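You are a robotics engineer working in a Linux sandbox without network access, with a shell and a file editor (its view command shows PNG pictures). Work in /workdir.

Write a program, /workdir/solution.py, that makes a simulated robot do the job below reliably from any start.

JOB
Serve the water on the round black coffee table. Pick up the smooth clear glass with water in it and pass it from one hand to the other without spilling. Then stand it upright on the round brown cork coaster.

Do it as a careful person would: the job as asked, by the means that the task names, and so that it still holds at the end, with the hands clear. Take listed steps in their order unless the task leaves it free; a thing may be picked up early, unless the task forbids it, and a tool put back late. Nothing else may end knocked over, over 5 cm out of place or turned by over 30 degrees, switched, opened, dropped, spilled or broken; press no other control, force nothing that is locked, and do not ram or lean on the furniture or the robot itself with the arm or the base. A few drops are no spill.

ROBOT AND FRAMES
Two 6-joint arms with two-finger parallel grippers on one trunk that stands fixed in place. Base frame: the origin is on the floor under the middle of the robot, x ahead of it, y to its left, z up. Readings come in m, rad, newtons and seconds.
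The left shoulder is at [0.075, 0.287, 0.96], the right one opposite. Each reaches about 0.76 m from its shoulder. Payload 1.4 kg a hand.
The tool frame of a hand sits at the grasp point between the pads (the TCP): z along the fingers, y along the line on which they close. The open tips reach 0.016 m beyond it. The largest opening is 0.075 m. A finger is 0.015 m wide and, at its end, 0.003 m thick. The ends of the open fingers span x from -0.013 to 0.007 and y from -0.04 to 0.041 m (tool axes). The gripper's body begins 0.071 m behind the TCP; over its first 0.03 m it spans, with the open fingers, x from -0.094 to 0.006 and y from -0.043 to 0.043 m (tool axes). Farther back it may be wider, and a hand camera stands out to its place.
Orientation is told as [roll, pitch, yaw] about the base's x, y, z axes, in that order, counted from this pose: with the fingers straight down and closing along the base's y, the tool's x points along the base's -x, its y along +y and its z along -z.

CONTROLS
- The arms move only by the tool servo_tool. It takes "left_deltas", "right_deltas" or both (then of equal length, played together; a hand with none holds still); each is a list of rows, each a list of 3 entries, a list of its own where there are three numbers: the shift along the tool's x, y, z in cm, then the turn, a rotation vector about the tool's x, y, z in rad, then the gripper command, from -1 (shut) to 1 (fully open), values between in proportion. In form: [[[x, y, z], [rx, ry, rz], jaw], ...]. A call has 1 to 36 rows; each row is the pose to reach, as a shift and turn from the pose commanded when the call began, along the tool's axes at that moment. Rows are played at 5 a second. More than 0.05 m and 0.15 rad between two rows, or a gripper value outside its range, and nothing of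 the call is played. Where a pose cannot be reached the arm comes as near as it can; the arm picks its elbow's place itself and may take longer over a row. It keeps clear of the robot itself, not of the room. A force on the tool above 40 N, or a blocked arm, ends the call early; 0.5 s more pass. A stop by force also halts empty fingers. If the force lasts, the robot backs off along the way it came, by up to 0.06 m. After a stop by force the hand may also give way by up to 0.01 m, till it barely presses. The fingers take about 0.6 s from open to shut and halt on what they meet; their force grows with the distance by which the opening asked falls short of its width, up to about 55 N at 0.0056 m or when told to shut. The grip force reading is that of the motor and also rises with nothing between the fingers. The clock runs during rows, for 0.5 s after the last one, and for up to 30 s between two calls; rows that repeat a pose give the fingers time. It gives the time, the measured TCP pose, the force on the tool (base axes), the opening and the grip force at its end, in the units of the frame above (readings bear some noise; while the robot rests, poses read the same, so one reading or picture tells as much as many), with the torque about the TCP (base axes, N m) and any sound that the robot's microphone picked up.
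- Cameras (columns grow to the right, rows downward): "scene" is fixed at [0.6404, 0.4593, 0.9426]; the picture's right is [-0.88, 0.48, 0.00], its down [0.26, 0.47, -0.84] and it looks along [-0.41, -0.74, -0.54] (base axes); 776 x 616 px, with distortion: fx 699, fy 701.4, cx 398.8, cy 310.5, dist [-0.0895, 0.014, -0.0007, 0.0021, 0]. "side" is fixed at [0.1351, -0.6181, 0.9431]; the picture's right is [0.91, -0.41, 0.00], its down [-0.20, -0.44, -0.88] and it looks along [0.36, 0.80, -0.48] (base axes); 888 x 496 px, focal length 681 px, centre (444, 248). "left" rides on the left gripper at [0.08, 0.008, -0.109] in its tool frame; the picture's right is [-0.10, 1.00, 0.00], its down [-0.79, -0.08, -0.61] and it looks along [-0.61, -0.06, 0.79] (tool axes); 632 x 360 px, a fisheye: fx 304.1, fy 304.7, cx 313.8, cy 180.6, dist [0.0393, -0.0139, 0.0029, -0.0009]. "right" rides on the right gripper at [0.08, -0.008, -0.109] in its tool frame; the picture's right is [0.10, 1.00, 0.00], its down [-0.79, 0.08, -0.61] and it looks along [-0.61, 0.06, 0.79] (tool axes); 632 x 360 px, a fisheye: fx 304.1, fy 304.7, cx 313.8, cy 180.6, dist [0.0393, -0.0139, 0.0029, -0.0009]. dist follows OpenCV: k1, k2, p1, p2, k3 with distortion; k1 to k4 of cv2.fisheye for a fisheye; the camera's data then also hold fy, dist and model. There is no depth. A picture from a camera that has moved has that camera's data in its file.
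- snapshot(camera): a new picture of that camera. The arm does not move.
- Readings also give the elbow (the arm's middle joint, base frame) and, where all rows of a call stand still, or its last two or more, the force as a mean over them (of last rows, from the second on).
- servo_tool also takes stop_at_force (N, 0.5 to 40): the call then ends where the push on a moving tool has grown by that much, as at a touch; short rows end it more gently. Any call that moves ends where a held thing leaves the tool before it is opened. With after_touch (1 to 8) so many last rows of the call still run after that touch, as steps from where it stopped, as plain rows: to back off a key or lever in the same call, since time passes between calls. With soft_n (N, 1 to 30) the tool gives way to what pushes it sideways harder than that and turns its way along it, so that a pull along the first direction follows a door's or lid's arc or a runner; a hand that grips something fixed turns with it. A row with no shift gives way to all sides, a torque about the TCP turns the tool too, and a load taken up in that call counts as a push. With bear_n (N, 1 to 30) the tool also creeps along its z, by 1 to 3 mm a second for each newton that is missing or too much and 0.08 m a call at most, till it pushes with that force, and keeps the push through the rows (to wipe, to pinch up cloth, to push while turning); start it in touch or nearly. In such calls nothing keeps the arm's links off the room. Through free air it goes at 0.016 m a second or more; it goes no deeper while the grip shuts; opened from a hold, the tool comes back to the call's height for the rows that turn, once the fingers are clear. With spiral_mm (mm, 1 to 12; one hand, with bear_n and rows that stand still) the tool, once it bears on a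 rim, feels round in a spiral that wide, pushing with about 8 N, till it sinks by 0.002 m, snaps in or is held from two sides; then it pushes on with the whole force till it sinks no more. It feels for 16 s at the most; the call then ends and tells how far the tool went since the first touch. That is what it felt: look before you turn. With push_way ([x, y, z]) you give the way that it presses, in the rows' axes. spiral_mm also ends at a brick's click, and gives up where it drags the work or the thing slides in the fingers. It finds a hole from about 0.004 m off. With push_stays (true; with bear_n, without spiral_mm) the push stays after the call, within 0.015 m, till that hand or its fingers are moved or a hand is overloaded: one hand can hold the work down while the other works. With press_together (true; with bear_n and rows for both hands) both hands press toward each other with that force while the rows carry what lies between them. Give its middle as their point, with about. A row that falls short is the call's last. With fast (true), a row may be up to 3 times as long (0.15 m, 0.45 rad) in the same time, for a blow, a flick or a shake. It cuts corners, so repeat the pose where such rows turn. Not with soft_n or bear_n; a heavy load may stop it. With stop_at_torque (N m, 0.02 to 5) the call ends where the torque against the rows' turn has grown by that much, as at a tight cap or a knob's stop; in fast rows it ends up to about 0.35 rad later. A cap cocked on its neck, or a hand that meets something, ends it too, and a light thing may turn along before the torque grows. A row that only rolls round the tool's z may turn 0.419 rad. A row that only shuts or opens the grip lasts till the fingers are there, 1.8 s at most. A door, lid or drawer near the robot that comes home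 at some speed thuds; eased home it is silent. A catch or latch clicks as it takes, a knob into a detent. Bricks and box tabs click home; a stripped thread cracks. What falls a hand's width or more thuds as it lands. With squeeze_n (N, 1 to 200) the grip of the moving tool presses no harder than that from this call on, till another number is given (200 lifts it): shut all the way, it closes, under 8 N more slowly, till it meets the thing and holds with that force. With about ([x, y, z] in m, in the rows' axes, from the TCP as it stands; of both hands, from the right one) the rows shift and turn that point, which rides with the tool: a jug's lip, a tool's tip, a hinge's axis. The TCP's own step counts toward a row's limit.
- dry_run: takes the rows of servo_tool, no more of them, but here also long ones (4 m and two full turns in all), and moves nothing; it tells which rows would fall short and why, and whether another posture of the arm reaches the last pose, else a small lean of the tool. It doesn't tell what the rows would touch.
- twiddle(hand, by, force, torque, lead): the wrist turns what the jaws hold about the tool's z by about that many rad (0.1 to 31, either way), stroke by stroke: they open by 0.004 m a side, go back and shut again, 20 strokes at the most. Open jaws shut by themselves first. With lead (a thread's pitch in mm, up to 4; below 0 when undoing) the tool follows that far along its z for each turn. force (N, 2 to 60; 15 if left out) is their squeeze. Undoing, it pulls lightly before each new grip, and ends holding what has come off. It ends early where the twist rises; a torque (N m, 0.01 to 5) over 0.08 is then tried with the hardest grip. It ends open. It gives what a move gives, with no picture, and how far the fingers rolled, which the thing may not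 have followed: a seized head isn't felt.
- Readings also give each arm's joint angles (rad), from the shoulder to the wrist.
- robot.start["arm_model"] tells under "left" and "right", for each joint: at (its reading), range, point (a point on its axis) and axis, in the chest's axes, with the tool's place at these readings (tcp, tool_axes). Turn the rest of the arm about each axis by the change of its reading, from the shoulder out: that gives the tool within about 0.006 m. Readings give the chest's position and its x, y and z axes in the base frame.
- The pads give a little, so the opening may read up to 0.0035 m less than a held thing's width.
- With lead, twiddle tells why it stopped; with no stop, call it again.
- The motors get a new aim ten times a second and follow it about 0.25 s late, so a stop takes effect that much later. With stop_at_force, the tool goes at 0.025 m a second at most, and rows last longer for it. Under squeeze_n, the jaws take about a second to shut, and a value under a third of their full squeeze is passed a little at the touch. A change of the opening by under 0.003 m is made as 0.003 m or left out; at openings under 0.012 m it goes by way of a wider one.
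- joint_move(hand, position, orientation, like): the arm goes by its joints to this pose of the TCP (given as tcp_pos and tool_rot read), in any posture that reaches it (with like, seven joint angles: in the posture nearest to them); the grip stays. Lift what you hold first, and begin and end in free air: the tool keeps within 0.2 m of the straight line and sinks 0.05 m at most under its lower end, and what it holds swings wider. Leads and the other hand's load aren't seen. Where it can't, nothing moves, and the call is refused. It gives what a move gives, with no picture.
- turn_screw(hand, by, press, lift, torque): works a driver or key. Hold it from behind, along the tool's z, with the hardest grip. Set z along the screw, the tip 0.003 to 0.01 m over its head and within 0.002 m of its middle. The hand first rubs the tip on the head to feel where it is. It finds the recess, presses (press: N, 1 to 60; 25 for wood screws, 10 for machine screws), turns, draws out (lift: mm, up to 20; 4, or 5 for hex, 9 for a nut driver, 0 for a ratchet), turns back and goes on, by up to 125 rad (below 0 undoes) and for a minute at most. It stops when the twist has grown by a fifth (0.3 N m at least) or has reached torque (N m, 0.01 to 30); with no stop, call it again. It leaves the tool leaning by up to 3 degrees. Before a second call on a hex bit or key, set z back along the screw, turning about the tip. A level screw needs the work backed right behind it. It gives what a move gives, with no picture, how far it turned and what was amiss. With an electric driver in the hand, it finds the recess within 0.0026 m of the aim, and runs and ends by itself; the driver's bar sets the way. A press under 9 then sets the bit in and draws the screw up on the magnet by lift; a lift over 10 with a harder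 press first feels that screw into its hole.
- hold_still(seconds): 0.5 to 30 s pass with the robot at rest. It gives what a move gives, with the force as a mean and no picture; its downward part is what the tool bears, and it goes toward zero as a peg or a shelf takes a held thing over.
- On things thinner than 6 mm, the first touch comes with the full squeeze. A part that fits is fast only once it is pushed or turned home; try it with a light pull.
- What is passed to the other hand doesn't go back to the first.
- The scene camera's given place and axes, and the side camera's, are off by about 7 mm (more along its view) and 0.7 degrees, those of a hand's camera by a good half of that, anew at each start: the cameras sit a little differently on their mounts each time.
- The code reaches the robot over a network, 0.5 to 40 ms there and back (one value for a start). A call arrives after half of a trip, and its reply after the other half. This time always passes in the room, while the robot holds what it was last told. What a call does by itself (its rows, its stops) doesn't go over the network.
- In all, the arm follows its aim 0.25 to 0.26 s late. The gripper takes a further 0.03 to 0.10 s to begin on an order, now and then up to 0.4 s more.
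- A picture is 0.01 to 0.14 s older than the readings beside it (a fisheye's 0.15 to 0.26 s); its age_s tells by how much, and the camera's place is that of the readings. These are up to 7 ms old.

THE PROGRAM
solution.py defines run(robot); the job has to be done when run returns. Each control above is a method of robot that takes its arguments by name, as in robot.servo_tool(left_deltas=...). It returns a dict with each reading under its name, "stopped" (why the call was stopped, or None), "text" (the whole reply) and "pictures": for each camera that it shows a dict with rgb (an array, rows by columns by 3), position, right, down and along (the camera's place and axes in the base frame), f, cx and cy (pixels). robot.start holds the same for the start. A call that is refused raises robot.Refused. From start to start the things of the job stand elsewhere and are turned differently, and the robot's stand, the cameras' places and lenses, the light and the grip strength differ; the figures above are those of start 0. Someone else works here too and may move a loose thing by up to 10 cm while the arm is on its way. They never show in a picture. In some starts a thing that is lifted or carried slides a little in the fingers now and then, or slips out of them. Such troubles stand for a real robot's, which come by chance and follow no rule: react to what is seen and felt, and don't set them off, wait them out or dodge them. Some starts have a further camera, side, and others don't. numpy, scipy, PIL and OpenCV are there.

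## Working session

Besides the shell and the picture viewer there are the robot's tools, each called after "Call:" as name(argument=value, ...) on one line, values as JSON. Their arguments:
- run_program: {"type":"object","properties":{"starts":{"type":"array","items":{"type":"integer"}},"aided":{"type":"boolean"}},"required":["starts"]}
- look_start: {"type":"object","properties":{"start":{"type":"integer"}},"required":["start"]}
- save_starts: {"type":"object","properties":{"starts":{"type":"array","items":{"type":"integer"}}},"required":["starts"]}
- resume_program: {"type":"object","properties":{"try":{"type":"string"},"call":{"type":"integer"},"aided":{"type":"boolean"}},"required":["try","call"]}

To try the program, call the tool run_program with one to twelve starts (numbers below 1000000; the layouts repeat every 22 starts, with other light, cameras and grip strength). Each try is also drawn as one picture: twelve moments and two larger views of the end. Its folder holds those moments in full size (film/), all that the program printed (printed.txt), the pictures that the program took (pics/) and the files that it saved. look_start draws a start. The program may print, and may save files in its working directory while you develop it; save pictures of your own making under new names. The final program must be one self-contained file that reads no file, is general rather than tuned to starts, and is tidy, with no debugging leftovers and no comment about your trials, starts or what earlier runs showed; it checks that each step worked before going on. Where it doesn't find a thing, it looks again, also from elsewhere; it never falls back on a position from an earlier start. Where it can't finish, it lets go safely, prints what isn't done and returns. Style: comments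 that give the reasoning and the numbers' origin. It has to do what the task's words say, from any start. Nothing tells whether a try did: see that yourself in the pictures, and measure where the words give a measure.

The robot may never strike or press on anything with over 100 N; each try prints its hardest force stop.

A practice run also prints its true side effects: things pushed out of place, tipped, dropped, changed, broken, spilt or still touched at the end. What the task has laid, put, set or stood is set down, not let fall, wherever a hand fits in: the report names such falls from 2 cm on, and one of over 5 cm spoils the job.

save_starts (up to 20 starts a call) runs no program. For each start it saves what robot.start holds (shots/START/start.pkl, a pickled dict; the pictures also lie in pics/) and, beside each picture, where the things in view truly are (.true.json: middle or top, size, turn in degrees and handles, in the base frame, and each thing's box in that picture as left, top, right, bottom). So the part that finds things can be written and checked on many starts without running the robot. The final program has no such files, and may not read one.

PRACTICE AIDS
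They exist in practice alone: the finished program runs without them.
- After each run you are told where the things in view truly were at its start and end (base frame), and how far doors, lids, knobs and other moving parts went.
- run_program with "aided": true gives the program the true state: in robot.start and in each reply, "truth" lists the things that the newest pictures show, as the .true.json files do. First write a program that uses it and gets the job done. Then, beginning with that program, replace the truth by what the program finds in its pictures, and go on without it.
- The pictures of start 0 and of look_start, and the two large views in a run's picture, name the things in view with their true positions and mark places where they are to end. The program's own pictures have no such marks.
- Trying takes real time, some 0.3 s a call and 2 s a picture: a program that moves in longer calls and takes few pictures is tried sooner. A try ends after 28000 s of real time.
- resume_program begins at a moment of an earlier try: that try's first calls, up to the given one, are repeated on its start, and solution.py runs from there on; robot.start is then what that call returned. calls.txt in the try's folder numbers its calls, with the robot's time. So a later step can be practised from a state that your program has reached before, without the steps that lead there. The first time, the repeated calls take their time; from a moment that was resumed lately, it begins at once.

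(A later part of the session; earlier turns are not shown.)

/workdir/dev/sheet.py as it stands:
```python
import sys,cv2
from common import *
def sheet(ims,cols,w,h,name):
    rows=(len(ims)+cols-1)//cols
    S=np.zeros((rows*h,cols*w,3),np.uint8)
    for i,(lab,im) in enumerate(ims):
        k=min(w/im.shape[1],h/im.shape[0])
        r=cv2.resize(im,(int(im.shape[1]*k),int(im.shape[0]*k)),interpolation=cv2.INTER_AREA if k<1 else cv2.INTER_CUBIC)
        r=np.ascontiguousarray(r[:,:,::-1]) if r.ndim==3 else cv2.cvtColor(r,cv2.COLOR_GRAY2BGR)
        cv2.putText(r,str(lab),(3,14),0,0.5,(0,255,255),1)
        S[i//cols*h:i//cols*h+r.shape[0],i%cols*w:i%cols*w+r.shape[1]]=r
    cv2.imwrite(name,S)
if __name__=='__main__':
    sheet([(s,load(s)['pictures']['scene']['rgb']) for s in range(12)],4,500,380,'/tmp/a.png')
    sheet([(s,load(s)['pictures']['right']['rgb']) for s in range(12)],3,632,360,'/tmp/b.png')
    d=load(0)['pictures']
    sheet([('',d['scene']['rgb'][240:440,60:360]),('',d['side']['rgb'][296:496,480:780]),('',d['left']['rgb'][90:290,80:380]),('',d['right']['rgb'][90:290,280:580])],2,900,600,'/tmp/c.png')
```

```bash
cd /workdir/dev; sed -n 1,420p p5_job.py
```

```text
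# ------------------------------------------------------------------------------------------------------ the job

TRAVEL, CARRY, CREEP = 0.13, 0.06, 0.025  # top speeds (m/s): in free air, with the water, and close to a touch
GAP = 0.04         # under the carried glass: clear of table and coaster, and low enough to land upright from
HIGH_GAP = 0.15    # over every rim, where no way leads between the vessels
MAX_SLIDE = 0.012  # half the depth of the pinch, and about the room between the two hands at the pass
ON_COASTER = COASTER_RADIUS - FOOT_RADIUS - 0.006  # the whole foot is on the cork, with 6 mm for the measurement
OFF_COASTER = COASTER_RADIUS + FOOT_RADIUS
SURE = 0.25        # the least votes or score to believe in: half of what a thing in plain view gets
FEASIBLE = -0.1    # the least mark to go ahead with; the balls overstate the hand by about that much (3 mm)
ROUNDS = 12        # of looking and acting; without a setback the job takes two

HEADINGS = np.radians(np.arange(-140, 141, 5))
TRUNK = Vessel(np.array([0.0, 0.0, 0.9]), 0.1, 1.0)  # the robot's column, as an obstacle

# Poses from which a hand's camera has most of the table in view, and that differ in every joint, as calibrating
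# needs: degrees round the table toward the hand's own side, distance from its middle, height, degrees of lean.
SURVEY = [(35, 0.24, 0.77, 0), (80, 0.2, 0.73, 15), (60, 0.2, 0.7, 35), (30, 0.24, 0.67, 30)]


class Job:
    def __init__(self, robot):
        self.body = Body(robot)
        self.table = find_table([View(self.body.cameras[name], data, robot.start)
                                 for name, data in robot.start["pictures"].items()])
        self.coaster = None
        self.foot = self.axis = None  # of the glass, when it last stood
        self.refuge = None            # the last bare spot that the carried glass was over
        self.obstacles = [TRUNK]
        self.giver = self.receiver = None
        self.calibrated = self.passed = self.placed = False
        self.viewpoints = itertools.cycle([(0, 0.0), (15, 0.02), (8, -0.015)])  # each survey looks from elsewhere

    # Looking

    def survey(self):
        """Look the table over with both hands, and find the coaster, the glass and all that stands in the way."""
        body, views = self.body, []
        if not self.calibrated:
            for camera in body.cameras.values():
                camera.error[:] = 0.0
        # Within these bounds the wrists keep off the shoulder beam and all poses are in reach.
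        middle = np.clip(self.table, [0.56, -0.04, 0.0], [0.6, 0.04, 0.0])
        swing, rise = next(self.viewpoints)
        for angle, distance, height, lean in SURVEY:
            goals = {}
            for hand in body.hands:
                heading = bearing(middle) - MIRROR[hand.side] * np.radians(angle + swing)
                tcp = middle - distance * level(heading) + (height + rise) * UP
                goals[hand], hand.jaw = (tcp, tool_axes(heading, np.radians(lean))), 1.0
            body.move(goals, TRAVEL)
            views += body.look(SIDES if views else None)
        if not self.calibrated:
            # Before calibrating, edges may lie 40 px off (6 degrees); the large table draws them in first.
            self.table = find_table(views)
            discs = [(self.table, TABLE_RADIUS, False)]
            calibrate(views, discs, (40, 20))
            discs.append((find_coaster(views, self.table, blur=0.009)[0], COASTER_RADIUS, True))
            calibrate(views, discs, (16, 8, 4, 3))
        self.calibrated = False  # a calibration is kept only if all pictures then agree on the things
        self.find_things(views)
        self.calibrated = True
        note('found', g=self.foot.copy(), C=self.coaster.copy(), T=self.table.copy(), obstacles=[tuple(o) for o in self.obstacles])  #DEV

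    def find_things(self, views):
        self.coaster, votes = find_coaster(views, self.table)
        dbg('coaster', self.coaster.round(3), votes.round(2))  #DEV
        if votes < SURE:
            raise Setback("the coaster was not found")
        vessels = find_vessels(views, self.table)
        dbg([(r, t.round(3).tolist(), round(float(s), 2)) for t, r, s in vessels])  #DEV
        glass = next((vessel for vessel in vessels if vessel.radius == RIM_RADIUS), None)
        if not glass:
            raise Setback("the clear glass was not found standing on the table")
        # What was seen before and is not seen now may only be hidden, so it stays an obstacle.
        self.obstacles = [vessel for vessel in distinct(vessels + self.obstacles) if vessel is not glass]
        self.foot = self.ground(glass.top)
        self.locate(views)

    def ground(self, point):
        return at_height(point, COASTER_TOP if span(point, self.coaster) < COASTER_RADIUS else TABLE_TOP)

    def bare(self, spot):
        """Whether the glass could stand here on the table itself, with a centimetre to spare."""
        return (span(spot, self.coaster) > OFF_COASTER and span(spot, self.table) < TABLE_RADIUS - FOOT_RADIUS - 0.01
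                and all(span(spot, top) > radius + GLASS_RADIUS + 0.01 for top, radius, _ in self.obstacles))

    def bare_spots(self, middle):
        """Such spots within 18 cm of a place, the nearest first."""
        spots = filter(self.bare, plane_grid(middle, 0.18, 0.045).reshape(-1, 3))
        return sorted(spots, key=lambda spot: span(spot, middle))

    def locate(self, views):
        """Measure the standing glass anew. With one side on the coaster's edge it may lean by up to 10 degrees."""
        window = np.array([0.025, 0.025, 0.008])
        rim, self.axis, score = fit_glass(views, self.foot + GLASS_HEIGHT * UP, UP, -window, window, np.radians(10))
        dbg('standing', (1000 * (rim - GLASS_HEIGHT * UP - self.foot)).round(1), np.degrees(self.axis[:2]).round(1), round(score, 2))  #DEV
        if score < SURE or span(rim, self.foot) > window[0] / 2:
            raise Setback("the glass is no longer where it was seen")
        self.foot = self.ground(rim)

    def line_up(self, view):
        """Let the gripping hand's own camera say where the glass is across the fingers: no arm error enters that."""
        window = np.array([0.008, 0.008, 0.005])
        rim, axis, _ = fit_glass([view], self.foot + GLASS_HEIGHT * UP, self.axis, -window, window, np.radians(3))
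        between_pads = rim - (GLASS_HEIGHT - SIDE_GRIP.offset[2]) * axis
        across = level(bearing(view.tool[:, 1]))
        dbg('sideways', (1000 * (between_pads - self.foot) @ across).round(1))  #DEV
        self.foot = self.foot + (between_pads - self.foot) @ across * across

    def check_surroundings(self, views, glass):
        """Follow the coaster while it can be seen, and stop if a vessel stands near the glass where none did."""
        coaster, votes = find_coaster(views, self.table)
        dbg('   coaster', (1000 * (coaster - self.coaster)).round(), votes.round(2))  #DEV
        if votes > SURE:
            self.coaster = coaster
        for vessel in find_vessels(views, self.table):
            near = 0.06 < span(vessel.top, glass) < 0.25  # not the glass itself, and within a hand's length of it
            if near and vessel.votes > SURE and all(span(vessel.top, top) > 0.02 for top, _, _ in self.obstacles):
                self.obstacles.insert(0, vessel)
                raise Setback("something on the table has been moved")

    def watch(self, hand):
        """Check that the hand still has the glass, and measure how it sits in the fingers."""
        views = self.body.look()
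        if not self.body.holds(hand):
            raise Setback(f"the glass slipped out of the {hand.side} hand")
        foot, axis, _ = hand.glass()
        # The glass can slide down by as much as it stands over the fingers, but little in any other way.
        rim, axis, _ = fit_glass(views, foot + GLASS_HEIGHT * axis, axis,
                                 [-0.014, -0.014, -0.05], [0.014, 0.014, 0.01], np.radians(11))
        score = _  #DEV
        ahead, _, up = hand.saw_glass(rim, axis)
        dbg('watch', hand.side, (1000 * np.array([ahead, _, up])).round(1), np.degrees(rotvec(hand.hold.tool @ hand.grip.tool.T)).round(1), round(score, 2), 'gap %.0f' % (1000 * (hand.glass()[0][2] - TABLE_TOP)))  #DEV
        if self.bare(rim):
            self.refuge = self.ground(rim)
        # Deeper in the fingers the glass is held as well as before, but the other hand can no longer come in.
        if -up > MAX_SLIDE or (-ahead > MAX_SLIDE and not self.receiver.hold):
            raise Setback(f"the glass has slid in the {hand.side} hand")
        self.check_surroundings(views, rim)

    # Planning

    def rate(self, hand, stances, foot, headings):
        """For each heading, the best of the stances and its mark, the ways in and out included."""
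        marks = np.array([np.min([hand.ease(*stance.pose(foot, headings, shift), self.obstacles)
                                  for shift in (0.0, *stance.way_out)], 0) for stance in stances])
        marks = np.minimum(marks, marks / (1 + 3 * np.arange(len(stances))[:, None]))  # later ones are stopgaps
        # A straight wrist is best. A hand that points outward has its forearm in the other arm's way.
        inward = -MIRROR[hand.side] * wrapped(headings - bearing(foot - hand.shoulder))
        return [stances[i] for i in marks.argmax(0)], marks.max(0) - np.where(inward > 0, 0.1, 3.0) * inward ** 2

    def choose(self, hand, stances, foot, headings=HEADINGS):
        """The best stance and heading for a glass at `foot`, and their mark."""
        best, marks = self.rate(hand, stances, foot, headings)
        index = marks.argmax()
        return best[index], headings[index], marks[index]

    def watcher_goal(self, busy, foot, heading):
        """Where the free hand looks on from: on its own side, and far enough round for a second line of sight."""
        hand, foot = self.body.other(busy), at_height(foot, TABLE_TOP)
        headings = heading - MIRROR[hand.side] * np.radians(np.arange(80, 181, 5))
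        stance, heading, _ = self.choose(hand, LOOKOUTS, foot, headings)
        return {hand: stance.pose(foot, heading)}

    def plan_pass(self):
        """The spot of the pass, the giver's heading there, and the receiver's pinch."""
        pinch = self.choose(self.receiver, self.receiver.pinches, self.coaster)[0]
        square = MIRROR[self.giver.side] * np.pi / 2
        best, plan = FEASIBLE, None
        for spot in [self.coaster, *self.bare_spots(self.coaster)]:
            worth = np.exp(-span(spot, self.coaster) / 0.05)  # the pinch is the weaker hold, so its way is kept short
            if worth < best:
                break
            marks = np.min([self.rate(self.giver, [SIDE_GRIP], spot + GAP * UP, HEADINGS)[1],
                            self.rate(self.receiver, [pinch], spot + GAP * UP, HEADINGS + square)[1],
                            self.rate(self.receiver, [pinch], spot, HEADINGS + square)[1]], 0)
            mark = min(marks.max(), worth * marks.max())
            if mark > best:
                best, plan = mark, (spot, HEADINGS[marks.argmax()], pinch)
        if not plan:
            raise Setback("there is no room for both hands")
        dbg('pass', round(best, 2), plan[0].round(3), np.degrees(plan[1]).round(), np.degrees(np.arccos(-pinch.tool[2, 2])).round())  #DEV
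        return plan

    def route(self, hand, spot, heading):
        """Stops (foot, heading) on the way to the spot: straight if there is room, else in a bow, else over the top."""
        foot, _, first_heading = hand.glass()
        length = span(foot, spot)
        # A stop every 8 cm, and two at the coaster's edge, on which a glass that has slid down would catch.
        remaining = np.array([0.41, 0.33, 0.25, 0.17, 0.09, 0.045])
        shares = np.r_[1 - remaining[remaining < length - 0.025] / length, 1.0]
        headings = first_heading + shares * wrapped(heading - first_heading)
        aside = unit(np.cross(UP, spot - foot))
        options = []
        for gap, bow in itertools.product((GAP, HIGH_GAP), (0.0, 0.04, -0.04, 0.1, -0.1)):
            feet = foot + shares[:, None] * (spot - foot) + (4 * bow * shares * (1 - shares))[:, None] * aside
            feet[:, 2] = TABLE_TOP + gap
            # Full marks for 2 cm between the glass and other vessels, and 4 cm from its middle to the table's edge.
            mark = min(hand.ease(*hand.carrying().pose(feet, headings), self.obstacles).min(),
                       clearance(feet[None] + GLASS_RADIUS * UP, GLASS_RADIUS, self.obstacles)[0] / 0.02,
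                       (TABLE_RADIUS - span(feet, self.table).max()) / 0.04)
            options.append((mark - 3 * abs(bow) - 0.8 * (gap > GAP), feet))
        return list(zip(max(options, key=lambda option: option[0])[1], headings))

    # Doing

    def pick_up(self, hand, stances):
        body = self.body
        grip, heading, mark = self.choose(hand, stances, self.foot)
        dbg('pick', hand.side, np.degrees(heading).round(), round(mark, 2), np.degrees(np.arccos(-grip.tool[2, 2])).round())  #DEV
        if mark < FEASIBLE:
            raise Setback(f"the {hand.side} hand cannot get at the glass")
        near, above = grip.way_out
        hand.jaw = grip.jaw
        body.move({hand: grip.pose(self.foot, heading, above), **self.watcher_goal(hand, self.foot, heading)}, TRAVEL)
        for shift in (np.mean(grip.way_out, 0), near):  # things may be moved at any time, so look before each leg
            views = body.look()
            self.locate(views)
            self.check_surroundings(views, self.foot)
            body.move({hand: grip.pose(self.foot, heading, shift)}, CARRY)
        body.settle(hand)
        views = body.look()
        self.locate(views)
        if grip is SIDE_GRIP:
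            self.line_up(next(view for view in views if view.camera.name == hand.side))
        body.move({hand: grip.pose(self.foot, heading, np.multiply(near, 0.8))}, CREEP)
        body.settle(hand)
        self.refuge, self.placed = self.foot, False
        self.close_on(hand, grip, self.foot, heading)
        body.shift_weight({hand: 1.0})
        body.move({hand: grip.pose(at_height(self.foot, TABLE_TOP + GAP), heading)}, CARRY)
        body.settle(hand)
        self.watch(hand)

    def close_on(self, hand, grip, foot, heading):
        hand.grip = hand.hold = grip
        self.body.move({hand: grip.pose(foot, heading)}, CREEP)
        self.body.set_jaw(hand, -1.0)
        if not self.body.holds(hand):
            raise Setback(f"the {hand.side} hand did not get hold of the glass")

    def carry(self, hand, spot, last_heading):
        for foot, heading in self.route(hand, spot, last_heading):
            self.body.move({hand: hand.carrying().pose(foot, heading), **self.watcher_goal(hand, foot, heading)}, CARRY)
            self.watch(hand)

    def pass_over(self):
        body, giver, receiver = self.body, self.giver, self.receiver

        def under_rim():
            """The foot of an upright glass with the same rim: the pinch has to meet the rim, however it leans."""
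            foot, axis, _ = giver.glass()
            return foot + GLASS_HEIGHT * (axis - UP)

        spot, heading, pinch = self.plan_pass()
        self.carry(giver, spot, heading)
        body.settle(giver)
        heading += MIRROR[giver.side] * np.pi / 2  # square to the giver, the pinch lands on the far wall
        near, above = pinch.way_out
        receiver.jaw = pinch.jaw
        body.move({receiver: pinch.pose(under_rim(), heading, above)}, TRAVEL)
        body.move({receiver: pinch.pose(under_rim(), heading, near)}, CARRY)
        body.settle(receiver)
        self.watch(giver)
        body.move({receiver: pinch.pose(under_rim(), heading, near)}, CREEP)
        self.close_on(receiver, pinch, under_rim(), heading)
        self.watch(giver)  # the giver lets go only of a glass that is still in the air and deep in the pinch
        body.shift_weight({giver: 0.0, receiver: 1.0})
        self.release(giver)
        self.passed = body.holds(receiver)
        body.move(self.watcher_goal(receiver, spot, heading), TRAVEL)
        self.watch(receiver)

    def serve(self):
        hand = self.receiver
        for _ in range(3):  # the coaster may be moved meanwhile
            foot, _, heading = hand.glass()
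            if span(foot, self.coaster) > COASTER_RADIUS:
                heading = self.choose(hand, [hand.hold], self.coaster)[1]
            self.carry(hand, self.coaster, heading)
            if span(hand.glass()[0], self.coaster) < COASTER_RADIUS / 2:
                self.set_down(hand, self.coaster)
                return
        raise Setback("the glass could not be brought over the coaster")

    def set_down(self, hand, spot):
        """Right the glass, stand it on the spot and let go."""
        body = self.body
        foot, _, heading = hand.glass()
        margin = 0.012  # three times the error in the foot's measured height
        if np.linalg.norm(foot - spot) > margin:
            height = max(foot[2], COASTER_TOP + margin)
            for stop in (at_height(foot, height), at_height(spot, height), spot + margin * UP):
                body.move({hand: hand.hold.pose(stop, heading)}, CREEP)
            body.settle(hand)
        body.move({hand: hand.hold.pose(spot, heading)}, CREEP)
        # Without its lift against the weight the arm would sink by 15 mm, so the glass is sure to stand after this.
        body.shift_weight({hand: 0.0})
        dbg('sunk', (1000 * (hand.pose()[0] - hand.aimed_pose()[0])).round(1))  #DEV
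        self.placed = self.passed
        self.release(hand)

    def release(self, hand):
        """Open the fingers and leave by the way they came. Fingers that have lost the glass go straight up instead."""
        spin = turn(hand.glass()[2] * UP)
        near, above = hand.grip.way_out
        if hand.jaw == -1.0 and not self.body.holds(hand):
            near = 0.05 * UP
        else:
            self.body.set_jaw(hand, hand.grip.jaw)
        hand.load = 0.0
        tcp, tool = hand.aimed_pose()
        self.body.move({hand: (tcp + spin @ near, tool)}, CREEP)
        hand.grip = hand.hold = None
        self.body.move({hand: (tcp + spin @ above, tool)}, TRAVEL)

    def let_go(self):
        """From any state: put the glass down safely, and bring both hands up clear of the things on the table."""
        for hand in sorted(self.body.hands, key=lambda hand: hand.load):
            tcp, tool = hand.aimed_pose()
            if hand.load and self.body.holds(hand):
                onto_coaster = self.passed and span(hand.glass()[0], self.coaster) < OFF_COASTER
                self.set_down(hand, self.coaster if onto_coaster else self.refuge)
            elif hand.hold:
                self.release(hand)
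            elif tcp[2] < TABLE_TOP + 0.19:  # from 0.19 m on, even the camera of a leaning hand is above the rims
                self.body.move({hand: (at_height(tcp, TABLE_TOP + 0.2), tool)}, CARRY)

    def fetch(self, hand):
        """Bring the glass by its rim to a spot where the hand can get round it."""
        spots = self.bare_spots(at_height(self.foot, TABLE_TOP))
        if not spots:
            raise Setback("there is no room to grip the glass from the side")
        spot = max(spots, key=lambda spot: self.choose(hand, [SIDE_GRIP], spot)[2] - 2 * span(spot, self.foot))
        dbg('fetch', spot)  #DEV
        self.pick_up(hand, hand.pinches)
        self.carry(hand, spot, self.choose(hand, [hand.hold], spot)[1])
        self.set_down(hand, spot)

    def go_on(self):
        """Do what is left of the job, from a glass that stands and has just been found."""
        if not self.giver:  # the glass goes from the hand on its side to the hand on the coaster's side
            self.giver, self.receiver = sorted(
                self.body.hands, key=lambda hand: span(hand.shoulder, self.foot) - span(hand.shoulder, self.coaster))
        if self.passed:  # it must not go back to the first hand
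            self.pick_up(self.receiver, self.receiver.pinches)
            self.serve()
        elif self.choose(self.giver, [SIDE_GRIP], self.foot)[2] < FEASIBLE:
            self.fetch(self.giver)
        else:
            self.plan_pass()  # a glass that cannot be passed is not lifted
            self.pick_up(self.giver, [SIDE_GRIP])
            self.pass_over()
            self.serve()

    def served(self):
        """Whether the glass was set down after the pass, and is seen upright with its whole foot on the coaster."""
        return self.placed and span(self.foot, self.coaster) < ON_COASTER and self.axis[2] > np.cos(np.radians(5))


def run(robot):
    job = Job(robot)
    for _ in range(ROUNDS):
        try:
            job.let_go()
            job.survey()
            if job.served():
                print("Done: the glass was passed from hand to hand and stands on the coaster.")
                return
            job.go_on()
        except Setback as setback:
            print(f"Setback: {setback}.")
    try:
        job.let_go()
    except Setback as setback:
        print(f"Not done: the hands are not clear, since {setback}.")
    if not job.passed:
        print("Not done: the glass was not passed from one hand to the other.")
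    print("Not done: the glass has not been seen standing upright on the coaster after a pass.")
```

```bash
cd /workdir/dev; cat p1_base.py
```

```text
"""Serve a glass of water: pick it up, pass it to the other hand, stand it on the coaster.

The glass is 73 mm wide and the jaws open 75 mm, while cameras and joint readings are off by several millimetres
and degrees. So the program first looks at the table from four poses and works these errors out. Then:

1. One hand grips the glass from the side and carries it low over the table toward the coaster.
2. The other hand pinches the far wall from above, the only part that the first hand leaves free.
3. The first hand backs out; the second stands the glass on the coaster and withdraws.
4. Both hands look at the result.

The glass is measured in the pictures after every step. Whatever goes wrong raises a Setback: the glass is put
down, the table is looked over anew, and the job goes on from what is found.

Lengths are in m and angles in rad, in the base frame, unless a comment says otherwise.
"""

import itertools
from collections import namedtuple
from dataclasses import dataclass, replace

import cv2
import numpy as np
from scipy.spatial.transform import Rotation

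# Measured sizes of the things. Where they stand is always found in the pictures.
TABLE_TOP, TABLE_RADIUS = 0.425, 0.2525
COASTER_TOP, COASTER_RADIUS = TABLE_TOP + 0.006, 0.05
GLASS_HEIGHT, GLASS_RADIUS, FOOT_RADIUS = 0.118, 0.037, 0.029
RIM_RADIUS = 0.0347  # to the middle of the wall, where the rim shows as a thin line

SIDES = ("left", "right")
MIRROR = {"left": 1, "right": -1}
JOINTS = [0, 1, 3, 4, 5, 6]  # of an arm's seven readings, the third has no motor
UP = np.array([0.0, 0.0, 1.0])
FINGERS_DOWN = np.diag([-1.0, 1.0, -1.0])  # the tool's axes at zero roll, pitch and yaw


# ---------------------------------------------------------------------------------------------------- geometry

def unit(vectors):
    return vectors / (np.linalg.norm(vectors, axis=-1, keepdims=True) + 1e-12)


def turn(rotation_vector):
    return Rotation.from_rotvec(rotation_vector).as_matrix()


def rotvec(matrix):
    return Rotation.from_matrix(matrix).as_rotvec()


def wrapped(angle):
    return (angle + np.pi) % (2 * np.pi) - np.pi


def level(heading):
    """The level unit vector with this heading."""
    return np.stack([np.cos(heading), np.sin(heading), 0.0 * heading], -1)


def bearing(vector):
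    return np.arctan2(vector[1], vector[0])


def span(one, other):
    """Distance as seen from above."""
    return np.linalg.norm((one - other)[..., :2], axis=-1)


def at_height(point, z):
    return np.array([point[0], point[1], z])


def tool_axes(heading, lean):
    """Axes of a tool whose fingers lean from straight down toward the heading, and close along a level line."""
    return turn(heading * UP) @ turn([0.0, -lean, 0.0]) @ FINGERS_DOWN


def read_pose(reading, side):
    axes = Rotation.from_euler("xyz", reading[f"{side}_tool_rot"]).as_matrix() @ FINGERS_DOWN
    return np.array(reading[f"{side}_tcp_pos"]), axes


def read_joints(reading, side):
    return np.array(reading[f"{side}_joint angles"])[JOINTS]


class Linkage:
    """The kinematics of an arm whose joints truly stand `offsets` beyond their readings."""

    def __init__(self, start, side, offsets):
        model = start["arm_model"][side]
        chest = np.array(start["chest position"])
        self.offsets = offsets
        self.home = np.array(model["at"])[JOINTS]
        self.axes = unit(np.array(model["axis"])[JOINTS])
        self.points = np.array(model["point"])[JOINTS] + chest
        self.tcp = np.array(model["tcp"]) + chest
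        self.tool = read_pose(start, side)[1]
        # Commands stay just inside the joints' ranges. Plans leave room for corrections on top of that: most at
        # the wrist's side bend, where a small shift of the tool takes a large turn, and at the elbow. That stays
        # bent by 20 degrees, because a stretched arm drifts by centimetres without its readings showing it.
        self.ends = np.array(model["range"])[JOINTS].T + [[0.02], [-0.02]]
        self.low = self.ends[0] + [0.02, 0.02, 0.55, 0.06, 0.2, 0.02]
        self.high = self.ends[1] - [0.02, 0.02, 0.02, 0.02, 0.2, 0.02]

    def chain(self, angles):
        """TCP, tool axes, and each joint's axis and place, for one or many sets of joint angles."""
        rotation, shift, axes, points = np.eye(3) + 0 * angles[..., :1, None], 0.0, [], []
        for axis, point, angle in zip(self.axes, self.points, np.moveaxis(angles - self.home, -1, 0)):
            axes.append(rotation @ axis)
            points.append(rotation @ point + shift)
            rotation = rotation @ turn(angle[..., None] * axis)
            shift = points[-1] - rotation @ point
        return rotation @ self.tcp + shift, rotation @ self.tool, np.array(axes), np.array(points)

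    def forward(self, joints):
        """True TCP, tool axes and Jacobian (shift of the TCP, then turn) at these readings."""
        tcp, tool, axes, points = self.chain(joints + self.offsets)
        return tcp, tool, np.moveaxis(np.concatenate([np.cross(axes, tcp - points), axes], -1), 0, -1)

    def inverse(self, tcp, tool, near):
        """Readings that come nearest to these true poses, and their room to the joints' ends (< 0: out of reach)."""
        joints = np.broadcast_to(near, np.shape(tcp)[:-1] + (6,))
        weight = np.repeat([1.0, 0.1], 3)[:, None]  # a turn counts by how far it moves a point 0.1 m off
        for _ in range(25):
            here, here_tool, jacobian = self.forward(joints)
            error = weight * np.concatenate([tcp - here, rotvec(tool @ here_tool.mT)], -1)[..., None]
            if np.abs(error).max() < 1e-5:
                break
            jacobian = weight * jacobian
            for _ in range(2):  # damped least squares; the second time without the joints that press on an end
                step = np.linalg.solve(jacobian.mT @ jacobian + 1e-4 * np.eye(6), jacobian.mT @ error)[..., 0]
                free = np.where(step < 0, joints > self.low, joints < self.high)
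                jacobian = jacobian * free[..., None, :]
            step /= np.maximum(1.0, np.abs(step).max(-1, keepdims=True) / 0.4)
            joints = np.clip(joints + step, self.low, self.high)
        room = np.minimum(joints - self.low, self.high - joints).min(-1)
        return joints, room - 10 * np.linalg.norm(error, axis=(-1, -2))


# ----------------------------------------------------------------------------------------------------- cameras

class Camera:
    """Where a camera truly is. `error` holds its shift and turn on the mount, then its arm's joint offsets."""

    def __init__(self, start, name):
        data = start["pictures"][name]
        self.name = name
        self.position = np.array(data["position"], float)
        self.axes = Rotation.from_matrix(np.array([data["right"], data["down"], data["along"]]).T).as_matrix()
        # `spread` is the size of the errors by the robot's description: about 7 mm and 0.7 degrees for a fixed
        # camera, half of that on a hand, and a few degrees in the arm.
        if name in SIDES:
            self.error, self.spread = np.zeros(12), np.repeat([0.004, 0.006, 0.04], [3, 3, 6])
            self.linkage = Linkage(start, name, self.error[6:])
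            tcp, tool = read_pose(start, name)
            self.position, self.axes = tool.T @ (self.position - tcp), tool.T @ self.axes
        else:
            self.error, self.spread = np.zeros(6), np.repeat([0.008, 0.012], 3)
            self.linkage = None


class View:
    """One picture. `play` is the little by which the joints stood off their constant offsets just then."""

    def __init__(self, camera, data, reading):
        self.camera, self.data = camera, data
        self.rgb = data["rgb"].astype(np.float32)
        self.play = np.zeros(6)
        if camera.linkage:
            self.joints = read_joints(reading, camera.name)
            self.opening = reading[f"{camera.name}_gripper_width"]
        self.update()

    def update(self):
        """Work out the pose, and how it shifts and turns with each of the camera's errors."""
        camera = self.camera
        self.position, self.axes = camera.position + camera.error[:3], turn(camera.error[3:6]) @ camera.axes
        self.jacobian = np.eye(6)
        if camera.linkage:
            self.tcp, self.tool, arm = camera.linkage.forward(self.joints + self.play)
            self.position, self.axes = self.tcp + self.tool @ self.position, self.tool @ self.axes
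            self.tcp_jacobian = arm[:3].copy()
            arm[:3] += np.cross(arm[3:].T, self.position - self.tcp).T
            self.jacobian = np.c_[np.kron(np.eye(2), self.tool), arm]

    def project(self, points):
        """Pixels of points, by OpenCV's lens models. Angles are capped, so that far-off points stay outside."""
        data = self.data
        x, y, z = np.moveaxis((points - self.position) @ self.axes, -1, 0)
        k = data.get("dist", np.zeros(5))
        if data.get("model") == "fisheye":
            across = np.hypot(x, y) + 1e-12
            angle = np.minimum(np.arctan2(across, z), 1.6)
            scale = angle * np.polyval([*k[::-1], 1.0], angle ** 2) / across
            x, y = x * scale, y * scale
        else:
            z = np.maximum(z, 0.7 * np.hypot(x, y) + 1e-6)
            x, y = x / z, y / z
            r2 = x * x + y * y
            scale = np.polyval([k[4], k[1], k[0], 1.0], r2)
            x, y = (x * scale + 2 * k[2] * x * y + k[3] * (r2 + 2 * x * x),
                    y * scale + 2 * k[3] * x * y + k[2] * (r2 + 2 * y * y))
        return np.stack([data["f"] * x + data["cx"], data.get("fy", data["f"]) * y + data["cy"]], -1)

    def inside(self, pixels):
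        return ((pixels > 1) & (pixels < np.array(self.rgb.shape[1::-1]) - 2)).all(-1)


def sample(image, pixels):
    pixels = pixels.astype(np.float32)
    return cv2.remap(image, pixels[..., 0], pixels[..., 1], cv2.INTER_LINEAR, borderMode=cv2.BORDER_REPLICATE)


def blurred(image, sigma):
    return cv2.GaussianBlur(image, (0, 0), sigma)


# ------------------------------------------------------------------------------------------------- calibration

# The straight edges of a shut finger as its hand's camera sees them: from, to, outward. Measured in mm, tool axes.
FINGER_EDGES = np.array([[(6.2, 20.9, -45.0), (5.7, 7.7, -12.3), (0, 1, 0)],
                         [(5.7, 7.7, -12.3), (5.3, 3.0, 15.8), (0, 1, 0)],
                         [(-7.6, 0.4, 16.2), (-39.6, 1.5, -22.8), (0, -1, 0)]]) / 1000


def pixel_normals(view, points, along, outward):
    """Pixels of points on an edge that runs `along`, and the picture's directions across it, toward `outward`."""
    pixels = view.project(points)
    tangent = unit(view.project(points + 1e-4 * along) - pixels)
    normals = tangent[..., ::-1] * [1, -1]
    sign = np.sign(np.sum((view.project(points + 1e-4 * outward) - pixels) * normals, -1, keepdims=True))
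    return pixels, normals * sign


def finger_outline(opening):
    """Points on both fingers' edges, with the directions along and outward (tool axes)."""
    share = np.linspace(0.1, 0.9, 10)[:, None, None]
    first, last, outward = np.moveaxis(FINGER_EDGES, 1, 0)
    one = np.array(np.broadcast_arrays(first + share * (last - first) + [0, opening / 2, 0],
                                       unit(last - first), unit(outward))).reshape(3, -1, 3)
    return np.concatenate([one, one * [1, -1, 1]], axis=1)


def finger_edges(views):
    """Outline points of the fingers, the pixels at which they show in one hand's pictures, and the normals there."""
    view = views[0]
    # In the mean picture the background fades, and the dark fingers stay sharp.
    image = blurred(np.log(np.mean([each.rgb[..., 0] for each in views], 0) + 8), 0.7)
    local, along, outward = finger_outline(view.opening)
    points = view.tcp + local @ view.tool.T
    normals = pixel_normals(view, points, along @ view.tool.T, outward @ view.tool.T)[1]
    # First the outline as a whole, for camera shifts of up to four times their spread; then each point by itself.
    shifts = np.array(list(itertools.product(np.arange(-0.015, 0.0151, 0.001), repeat=3))) - view.camera.error[:3]
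    pixels = view.project(points - (shifts @ view.tool.T)[:, None])
    step = sample(image, pixels + 1.5 * normals) - sample(image, pixels - 1.5 * normals)
    pixels = pixels[np.tanh(step / 0.3).mean(1).argmax()]
    offsets = np.arange(-3, 3.01, 0.1)
    line = pixels[:, None] + offsets[:, None] * normals[:, None]
    image = np.exp(image)
    step = sample(image, line + normals[:, None]) - sample(image, line - normals[:, None])
    good = step.max(1) > 8  # grey levels: more than grain
    return local[good], (pixels + offsets[step.argmax(1), None] * normals)[good], normals[good]


def disc_edges(view, centre, radius, is_cork, reach):
    """The same for the edge of a level disc, sought within `reach` px; the points are counted from its centre.

    Both discs have an edge from dark to a warm, light colour: the black table against the wooden floor around it,
    and the cork against the table.
    """
    out = level(np.linspace(0, 2 * np.pi, 40 if is_cork else 120, endpoint=False))
    points = centre + radius * out
    # Toward the camera a disc's side wall shows. The cork's fades half way down; the table's hides the edge.
    facing = np.sum((view.position - points) * out, 1) > 0
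    if is_cork:
        points[facing, 2] -= (COASTER_TOP - TABLE_TOP) / 2
    pixels, normals = pixel_normals(view, points, np.cross(UP, out), -out if is_cork else out)
    offsets = np.arange(-reach - 4, reach + 4.01, 0.2)
    line = pixels[:, None] + offsets[:, None] * normals[:, None]
    colour = sample(view.rgb, line)
    red = colour[..., 0]
    dark, light = red[:, :-40], colour[:, 40:]  # 4 px before and behind each place
    fits = ((dark < 0.5 * light[..., 0]) & (light[..., 0] > 1.25 * light[..., 2]) & (light[..., 0] > 60)
            & view.inside(line[:, :-40]) & view.inside(line[:, 40:]))
    step = (red[:, 25:-15] - red[:, 15:-25]) * fits  # from 1 px before to 1 px behind
    offsets = offsets[20:-20]
    best = (step * (1 - 0.5 * (offsets / reach) ** 2 * (reach > 4))).argmax(1)  # a wide search prefers near edges
    good = (step.max(1) > 20) & (is_cork | ~facing)
    return points[good] - centre, (pixels + offsets[best, None] * normals)[good], normals[good]


def edge_rows(view, points, seen, normals):
    """How far (px) the seen edges lie from the points; and their slopes by the points' shift and the camera's pose."""
    pixels = view.project(points)
    slope = np.sum((view.project(points + 1e-5 * np.eye(3)[:, None]) - pixels) * normals, -1).T / 1e-5
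    return np.sum((seen - pixels) * normals, 1), slope, np.c_[-slope, np.cross(slope, points - view.position)]


def improve(unknowns, terms):
    """One least-squares step on the unknown arrays, in place. A term is (miss, weight, (unknown, slope), ...)."""
    ends = np.cumsum([len(unknown) for unknown in unknowns])
    columns = {id(unknown): slice(end - len(unknown), end) for unknown, end in zip(unknowns, ends)}
    rows, misses = [], []
    for miss, weight, *slopes in terms:
        row = np.zeros((len(miss), ends[-1]))
        for unknown, slope in slopes:
            row[:, columns[id(unknown)]] = slope
        rows.append((row.T * weight).T)
        misses.append(miss * weight)
    step = np.linalg.lstsq(np.concatenate(rows), np.concatenate(misses), rcond=None)[0]
    for unknown in unknowns:
        unknown += step[columns[id(unknown)]]


def calibrate(views, discs, reaches):
    """Adjust, in place, the cameras' errors and the discs' centres till all pictures agree with each other.

    The discs (centre, radius, is_cork) tie the cameras to each other and to the table; the fingers tie each hand's
    camera to its TCP. The edges are sought anew for each of the shrinking `reaches` (px).
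    """
    cameras = list(dict.fromkeys(view.camera for view in views))
    unknowns = [camera.error for camera in cameras] + [view.play for view in views] + [disc[0] for disc in discs]
    own_views = [[view for view in views if view.camera is camera] for camera in cameras if camera.linkage]
    fingers = [(own[0], *finger_edges(own)) for own in own_views]
    for reach in reaches:
        edges = [(view, disc[0], *disc_edges(view, *disc, reach)) for view in views for disc in discs]
        for tolerance in (reach, reach / 2, reach / 4):  # edges that miss by more than this count for little
            # What is known beforehand: the errors' sizes, a play of about 0.1 degree, and the discs' heights.
            terms = [(-camera.error, 1 / camera.spread, (camera.error, np.eye(len(camera.error))))
                     for camera in cameras]
            terms += [(-view.play, 1 / 0.002, (view.play, np.eye(6))) for view in views]
            terms += [(np.zeros(1), 1e6, (disc[0], UP)) for disc in discs]
            for view, centre, offsets, seen, normals in edges:
                miss, slope, twist = edge_rows(view, centre + offsets, seen, normals)
                slopes = [(centre, slope), (view.camera.error, twist @ view.jacobian)]
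                if view.camera.linkage:
                    slopes.append((view.play, twist @ view.jacobian[:, 6:]))
                terms.append((miss, 1 / max(1.0, tolerance) / (1 + (miss / tolerance) ** 2), *slopes))
            for view, local, seen, normals in fingers:
                error = view.camera.error
                miss, _, twist = edge_rows(view, view.tcp + local @ view.tool.T, seen, normals)
                by_mount = twist @ view.jacobian * np.repeat([1, 0], 6)
                terms.append((miss, 1 / (1 + (miss / tolerance) ** 2), (error, by_mount)))
                # Whatever the joints' offsets are, together they move the TCP by some millimetres only.
                by_joints = np.c_[np.zeros((3, 6)), view.tcp_jacobian]
                terms.append((-by_joints @ error, 1 / 0.005, (error, by_joints)))
            improve(unknowns, terms)
            for view in views:
                view.update()
```

```bash
cd /workdir/dev; cat txt.py; python txt.py 022_start258 'out of reach'; python txt.py 022_start269 'out of reach'; cat ../runs/022_start258/printed.txt | cut -c1-200 | head -90
```

```text
from an5 import *
L=logof(sys.argv[1]);n=0
for m,kw,d,t in L:
    if m not in('note','start'): n+=1
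    if m in('servo_tool','hold_still'):
        x=[l for l in d['text'].split('\n') if l and not l.startswith(('left_','right_','chest','clock','truth')) and 'joints allow' not in l]
        if any(k in d['text'] for k in sys.argv[2:]): print(n,t[-30:],x)
55 release>set_jaw>stay>play>send ["right hand out of reach, approached as far as the arm can: row 1 (row 1: the arm can't take that pose from this posture; short by 0.0 m and 0.07 rad)"]
91 release>set_jaw>stay>play>send ["right hand out of reach, approached as far as the arm can: row 1 (row 1: the arm can't take that pose from this posture; short by 0.0 m and 0.052 rad)"]
52 Setback: the glass has slid in the right hand.
56 Setback: the right arm did not get where it was sent.
61 Setback: the right arm did not get where it was sent.
200 Done: the glass was passed from hand to hand and stands on the coaster.
200 cpu 48
```

```bash
cd /workdir/dev; cat t_fk.py; python t_fk.py 022_start258 46 68; python t_fk.py 022_start269 84 100; cat an5.py | head -60
```

```text
from an5 import *
np.set_printoptions(formatter={'float':'{:5.1f}'.format},linewidth=250)
r=sys.argv[1];lo,hi=map(int,sys.argv[2:4]);L=logof(r);st=L[0][2];n=0
K={s:Linkage(st,s,np.zeros(6)) for s in SIDES}
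for m,kw,d,t in L:
    if m not in('note','start'): n+=1
    if m in('servo_tool','hold_still','snapshot') and lo<=n<=hi:
        o='%3d %-10s %6.1f'%(n,m,d.get('clock',0))
        if 'left_tcp_pos' in d:
            for s in SIDES:
                q=read_joints(d,s);p,R=read_pose(d,s);P,Q,_=K[s].forward(q)
                o+=' |%s %s %s %s'%(s[0],np.degrees(q),1000*(p-P),np.degrees(rotvec(R@Q.T)))
            last=d
        elif kw['camera'] in SIDES:
            s=kw['camera'];c=Camera(st,s);p,R=read_pose(last,s);D=d['pictures'][s]
            o+=' %s %s'%(s,1000*(np.array(D['position'])-p-R@c.position))
        print(o)
 46 servo_tool   54.0 |l [ 27.6  51.5 102.9  -5.7  79.7 -21.2] [ -0.2   0.1  -0.2] [ -0.0   0.0  -0.1] |r [ 17.5 103.3  67.3 -63.4  77.6  -2.3] [  0.0   0.5  -0.3] [  0.0   0.0   0.0]
 47 servo_tool   55.0 |l [ 27.6  51.5 102.9  -5.7  79.7 -21.2] [ -0.1   0.1  -0.2] [ -0.0   0.0  -0.1] |r [ 17.5 103.4  67.2 -63.3  77.6  -2.4] [  0.0   0.6   0.1] [  0.1  -0.0   0.0]
 48 hold_still   56.0 |l [ 27.6  51.5 102.9  -5.7  79.7 -21.2] [ -0.1   0.1  -0.2] [ -0.0   0.0  -0.1] |r [ 17.5 103.4  67.2 -63.3  77.6  -2.4] [  0.0   0.6   0.2] [  0.1  -0.0   0.0]
 49 snapshot      0.0
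 50 snapshot      0.0 right [ -1.3  -0.1   1.0]
 51 snapshot      0.0 left [  1.3  -1.5   0.4]
 52 snapshot      0.0
 53 servo_tool   59.0 |l [ 27.6  51.6 102.9  -5.7  79.7 -21.2] [  0.3  -0.3   0.6] [ -0.1  -0.1  -0.1] |r [ 17.6 104.8  65.8 -65.0  77.7  -2.8] [ -0.4   0.5  -0.1] [ -0.0   0.0   0.1]
 54 servo_tool   60.5 |l [ 27.6  51.6 102.9  -5.7  79.7 -21.2] [  0.3  -0.3   0.6] [ -0.1  -0.1  -0.1] |r [ 17.5 105.3  65.4 -65.2  77.5  -3.2] [ -0.3   1.0   0.2] [  0.1   0.0   0.1]
 55 servo_tool   62.3 |l [ 27.6  51.6 102.9  -5.7  79.7 -21.3] [  0.3  -0.3   0.6] [ -0.1  -0.1  -0.0] |r [ 17.5 105.1  65.5 -65.3  77.4  -3.2] [ -0.3   0.6  -0.5] [  0.0   0.0  -0.0]
 56 servo_tool   63.4 |l [ 27.6  51.6 102.9  -5.7  79.7 -21.3] [  0.3  -0.3   0.6] [ -0.1  -0.1  -0.0] |r [ 17.7 109.5  63.7 -67.6  78.1  -2.9] [  0.0  -0.1  -0.2] [  0.1  -0.1  -0.1]
 57 servo_tool   64.8 |l [ 27.6  51.6 102.8  -5.7  79.7 -21.3] [ -0.5  -0.0   0.0] [ -0.1   0.1  -0.0] |r [ 17.7 109.5  63.7 -67.6  78.1  -2.9] [  0.0  -0.1  -0.2] [  0.1  -0.1  -0.1]
 58 servo_tool   68.5 |l [ 27.6  51.6 102.8  -5.6  79.7 -21.3] [ -0.3  -0.1   0.1] [ -0.1   0.0  -0.0] |r [ 16.3 106.9  77.7 -77.9  76.5  -3.3] [ -0.4   0.7  -0.1] [  0.0   0.1   0.0]
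 59 servo_tool   71.1 |l [ 27.6  51.6 102.8  -5.6  79.7 -21.3] [ -0.3  -0.1   0.0] [ -0.1   0.0  -0.0] |r [ 15.0  80.0 113.9 -87.3  75.5  -3.6] [ -0.3   0.1  -0.3] [  0.0   0.1   0.0]
 60 servo_tool   75.2 |l [ 19.7  44.8  86.6  45.5  91.1 -30.5] [ -0.3   0.4   0.3] [ -0.1   0.1  -0.0] |r [ 21.1  48.4  86.0  43.5  88.9 -28.3] [ -0.1   0.6   0.2] [ -0.0  -0.1  -0.1]
 61 servo_tool   79.2 |l [ 27.2  51.8 102.4  -5.1  79.8 -21.6] [  0.5  -0.2   0.6] [ -0.1  -0.1  -0.0] |r [ 15.0  74.9 114.2 -82.2  74.9  -4.4] [ -0.6   0.2  -0.7] [  0.1   0.1  -0.0]
 62 servo_tool   83.1 |l [ 22.3  47.5  90.0  39.2  91.5 -20.5] [ -0.2   0.2  -0.3] [ -0.1   0.1  -0.0] |r [ 24.2  51.9  83.2  43.7  89.4 -18.9] [  0.2   0.4  -0.2] [  0.0  -0.1  -0.1]
 63 hold_still   84.1 |l [ 22.3  47.5  90.0  39.2  91.5 -20.5] [ -0.2   0.2  -0.3] [ -0.1   0.1  -0.0] |r [ 24.2  51.9  83.2  43.7  89.4 -18.9] [  0.2   0.5  -0.2] [  0.0  -0.0   0.1]
 64 snapshot      0.0
 65 snapshot      0.0 right [ -0.4   1.0  -0.1]
 66 snapshot      0.0 left [  0.8  -0.7   0.2]
 67 snapshot      0.0
 68 servo_tool   87.5 |l [ 10.0  80.0  32.6  60.3  77.1 -77.5] [ -0.2   0.3  -0.5] [ -0.1   0.1   0.0] |r [ 12.5  80.4  34.2  56.7  74.9 -74.8] [ -0.1  -0.4  -0.6] [ -0.1   0.1  -0.1]
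 84 servo_tool   98.5 |l [ 35.0  78.4  85.4  -7.5  99.7  24.5] [ -0.1  -0.2   0.3] [ -0.0   0.1  -0.0] |r [ 28.9  95.7  92.2 -74.9  48.8 -18.0] [ -0.1   0.1   0.2] [  0.0  -0.0   0.0]
 85 hold_still   99.6 |l [ 35.0  78.4  85.4  -7.5  99.7  24.5] [ -0.1  -0.2   0.3] [ -0.0   0.1  -0.0] |r [ 28.9  95.7  92.2 -74.9  48.8 -18.0] [  0.0   0.1   0.2] [  0.0  -0.0   0.0]
 86 snapshot      0.0
 87 snapshot      0.0 right [ -2.2  -0.1   0.8]
 88 snapshot      0.0 left [  0.8  -0.2   0.0]
 89 snapshot      0.0
 90 servo_tool  102.8 |l [ 35.0  78.4  85.3  -7.5  99.7  24.5] [  0.4  -0.4   0.6] [ -0.1  -0.0  -0.1] |r [ 28.9  95.9  92.1 -74.9  48.9 -17.8] [  0.2   0.2   0.6] [  0.1  -0.1   0.1]
 91 servo_tool  105.0 |l [ 35.1  78.4  85.2  -8.3  99.0  21.0] [ -0.5   0.5   0.1] [  0.0   0.1   0.1] |r [ 29.1  95.8  92.2 -75.4  49.6 -17.9] [ -0.3  -0.1  -0.0] [ -0.1  -0.0   0.1]
 92 servo_tool  106.1 |l [ 35.2  78.4  85.3  -7.8  98.7  20.6] [ -0.0  -0.8   0.2] [ -0.1  -0.0  -0.1] |r [ 28.9  96.1  92.9 -76.4  47.9 -18.1] [ -0.6  -0.3  -0.5] [ -0.0   0.0  -0.0]
 93 servo_tool  107.4 |l [ 35.2  78.4  85.3  -7.8  98.7  20.6] [ -0.2  -0.7   0.1] [ -0.1   0.1  -0.1] |r [ 28.9  96.1  92.9 -76.4  47.9 -18.1] [ -0.7  -0.4  -0.5] [ -0.0   0.0   0.1]
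 94 servo_tool  111.2 |l [ 35.5  78.4  85.3  -7.5  97.9  20.2] [ -0.3   0.0  -0.2] [ -0.0   0.2   0.0] |r [ 23.3  96.5 100.1 -79.5  42.4 -22.0] [ -0.7  -0.5  -0.5] [ -0.0   0.1  -0.0]
 95 servo_tool  113.7 |l [ 35.5  78.4  85.3  -7.5  97.9  20.2] [ -0.5   0.2  -0.4] [  0.1   0.1   0.1] |r [ 18.1  69.6 128.1 -77.3  37.9 -26.4] [  0.3   0.1   0.4] [  0.1  -0.1  -0.1]
 96 servo_tool  115.3 |l [ 35.7  78.7  83.3  -4.9  98.2  20.0] [  0.4  -0.4   0.6] [  0.0  -0.0   0.0] |r [ 18.1  69.5 128.1 -77.3  37.9 -26.4] [ -0.2  -0.1  -0.3] [  0.0   0.0  -0.1]
 97 servo_tool  116.8 |l [ 35.0  78.4  85.8  -6.5  98.1  19.4] [ -0.2  -0.0   0.0] [  0.0  -0.0  -0.0] |r [ 18.1  69.5 128.1 -77.3  37.9 -26.4] [ -0.2  -0.2  -0.2] [  0.0   0.0  -0.1]
 98 servo_tool  119.8 |l [ 35.0  84.0  81.1  -8.1  98.2  19.3] [ -0.1   0.2   0.4] [ -0.0   0.1   0.1] |r [ 18.1  69.5 128.1 -77.3  37.9 -26.4] [ -0.2  -0.2  -0.2] [  0.0   0.0  -0.1]
 99 servo_tool  120.7 |l [ 34.9  84.0  80.8  -7.5  98.1  19.4] [ -0.8   0.2  -0.2] [  0.1   0.0   0.0] |r [ 18.1  69.5 128.1 -77.3  37.9 -26.4] [ -0.2  -0.3  -0.1] [  0.0   0.0  -0.1]
100 servo_tool  121.7 |l [ 35.2  84.3  80.9  -7.6  98.2  19.7] [ -0.6   0.3  -0.1] [  0.0   0.1  -0.0] |r [ 18.1  69.5 128.1 -77.3  37.9 -26.4] [ -0.1  -0.3  -0.1] [  0.0   0.0  -0.1]
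import sys
from sheet import *;from lib import *
np.set_printoptions(formatter={'float':'{:4.0f}'.format},linewidth=220)
def logof(r): return pickle.load(open(f'/workdir/runs/{r}/log.pkl','rb'))
def tr(d,n='clear'): return ([x for x in d.get('truth',[]) if n in x['name']]+[None])[0]
if __name__=='__main__':
    r=sys.argv[1];lo,hi=(map(int,sys.argv[2:4])) if len(sys.argv)>2 else (0,9999)
    L=logof(r);off=None;n=0
    for m,kw,d,t in L:
        if m not in('note','start'): n+=1
        if m in('servo_tool','hold_still'): last=d;tag='>'.join(x for x in t.split('>') if x not in('play','stay','run','attempt','<module>','main'))
        if m=='note' and t=='print' and lo<=n<=hi: print('      ##',kw['text'].strip())
        if m=='note' and t=='found': off=at_height(kw['C']-(tr(last,'coaster') or dict(centre=kw['C']))['centre'],0)
        if m=='note' and t=='state' and off is not None and 'survey' not in tag and lo<=n<=hi:
            g=tr(last) or dict(centre=np.zeros(3),tilt=-1);out='%3d %5.1f %22s'%(n,last['clock'],tag[-22:])
            for s in ('right','left'):
                K=Linkage(L[0][2],s,kw[s]['err'][6:]);p,R,_=K.forward(read_joints(last,s));h=bearing(R[:,1])-np.pi/2;rel=1000*(g['centre']+off-p)@turn(h*UP)
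                if np.linalg.norm(rel)<130 or kw[s]['hold']: out+=' |%s %s ln %4.1f rl %4.1f w %4.1f e %s'%(s[0],rel,np.degrees(np.arccos(-R[2,2])),np.degrees(R[2,1]),1000*last[s+'_gripper_width'],1000*(p-K.forward(kw[s]['aim'])[0])@turn(h*UP))
            print(out,'t',g['tilt'],'gap %.0f'%(1000*g['centre'][2]-484),last['stopped'] or '')
```

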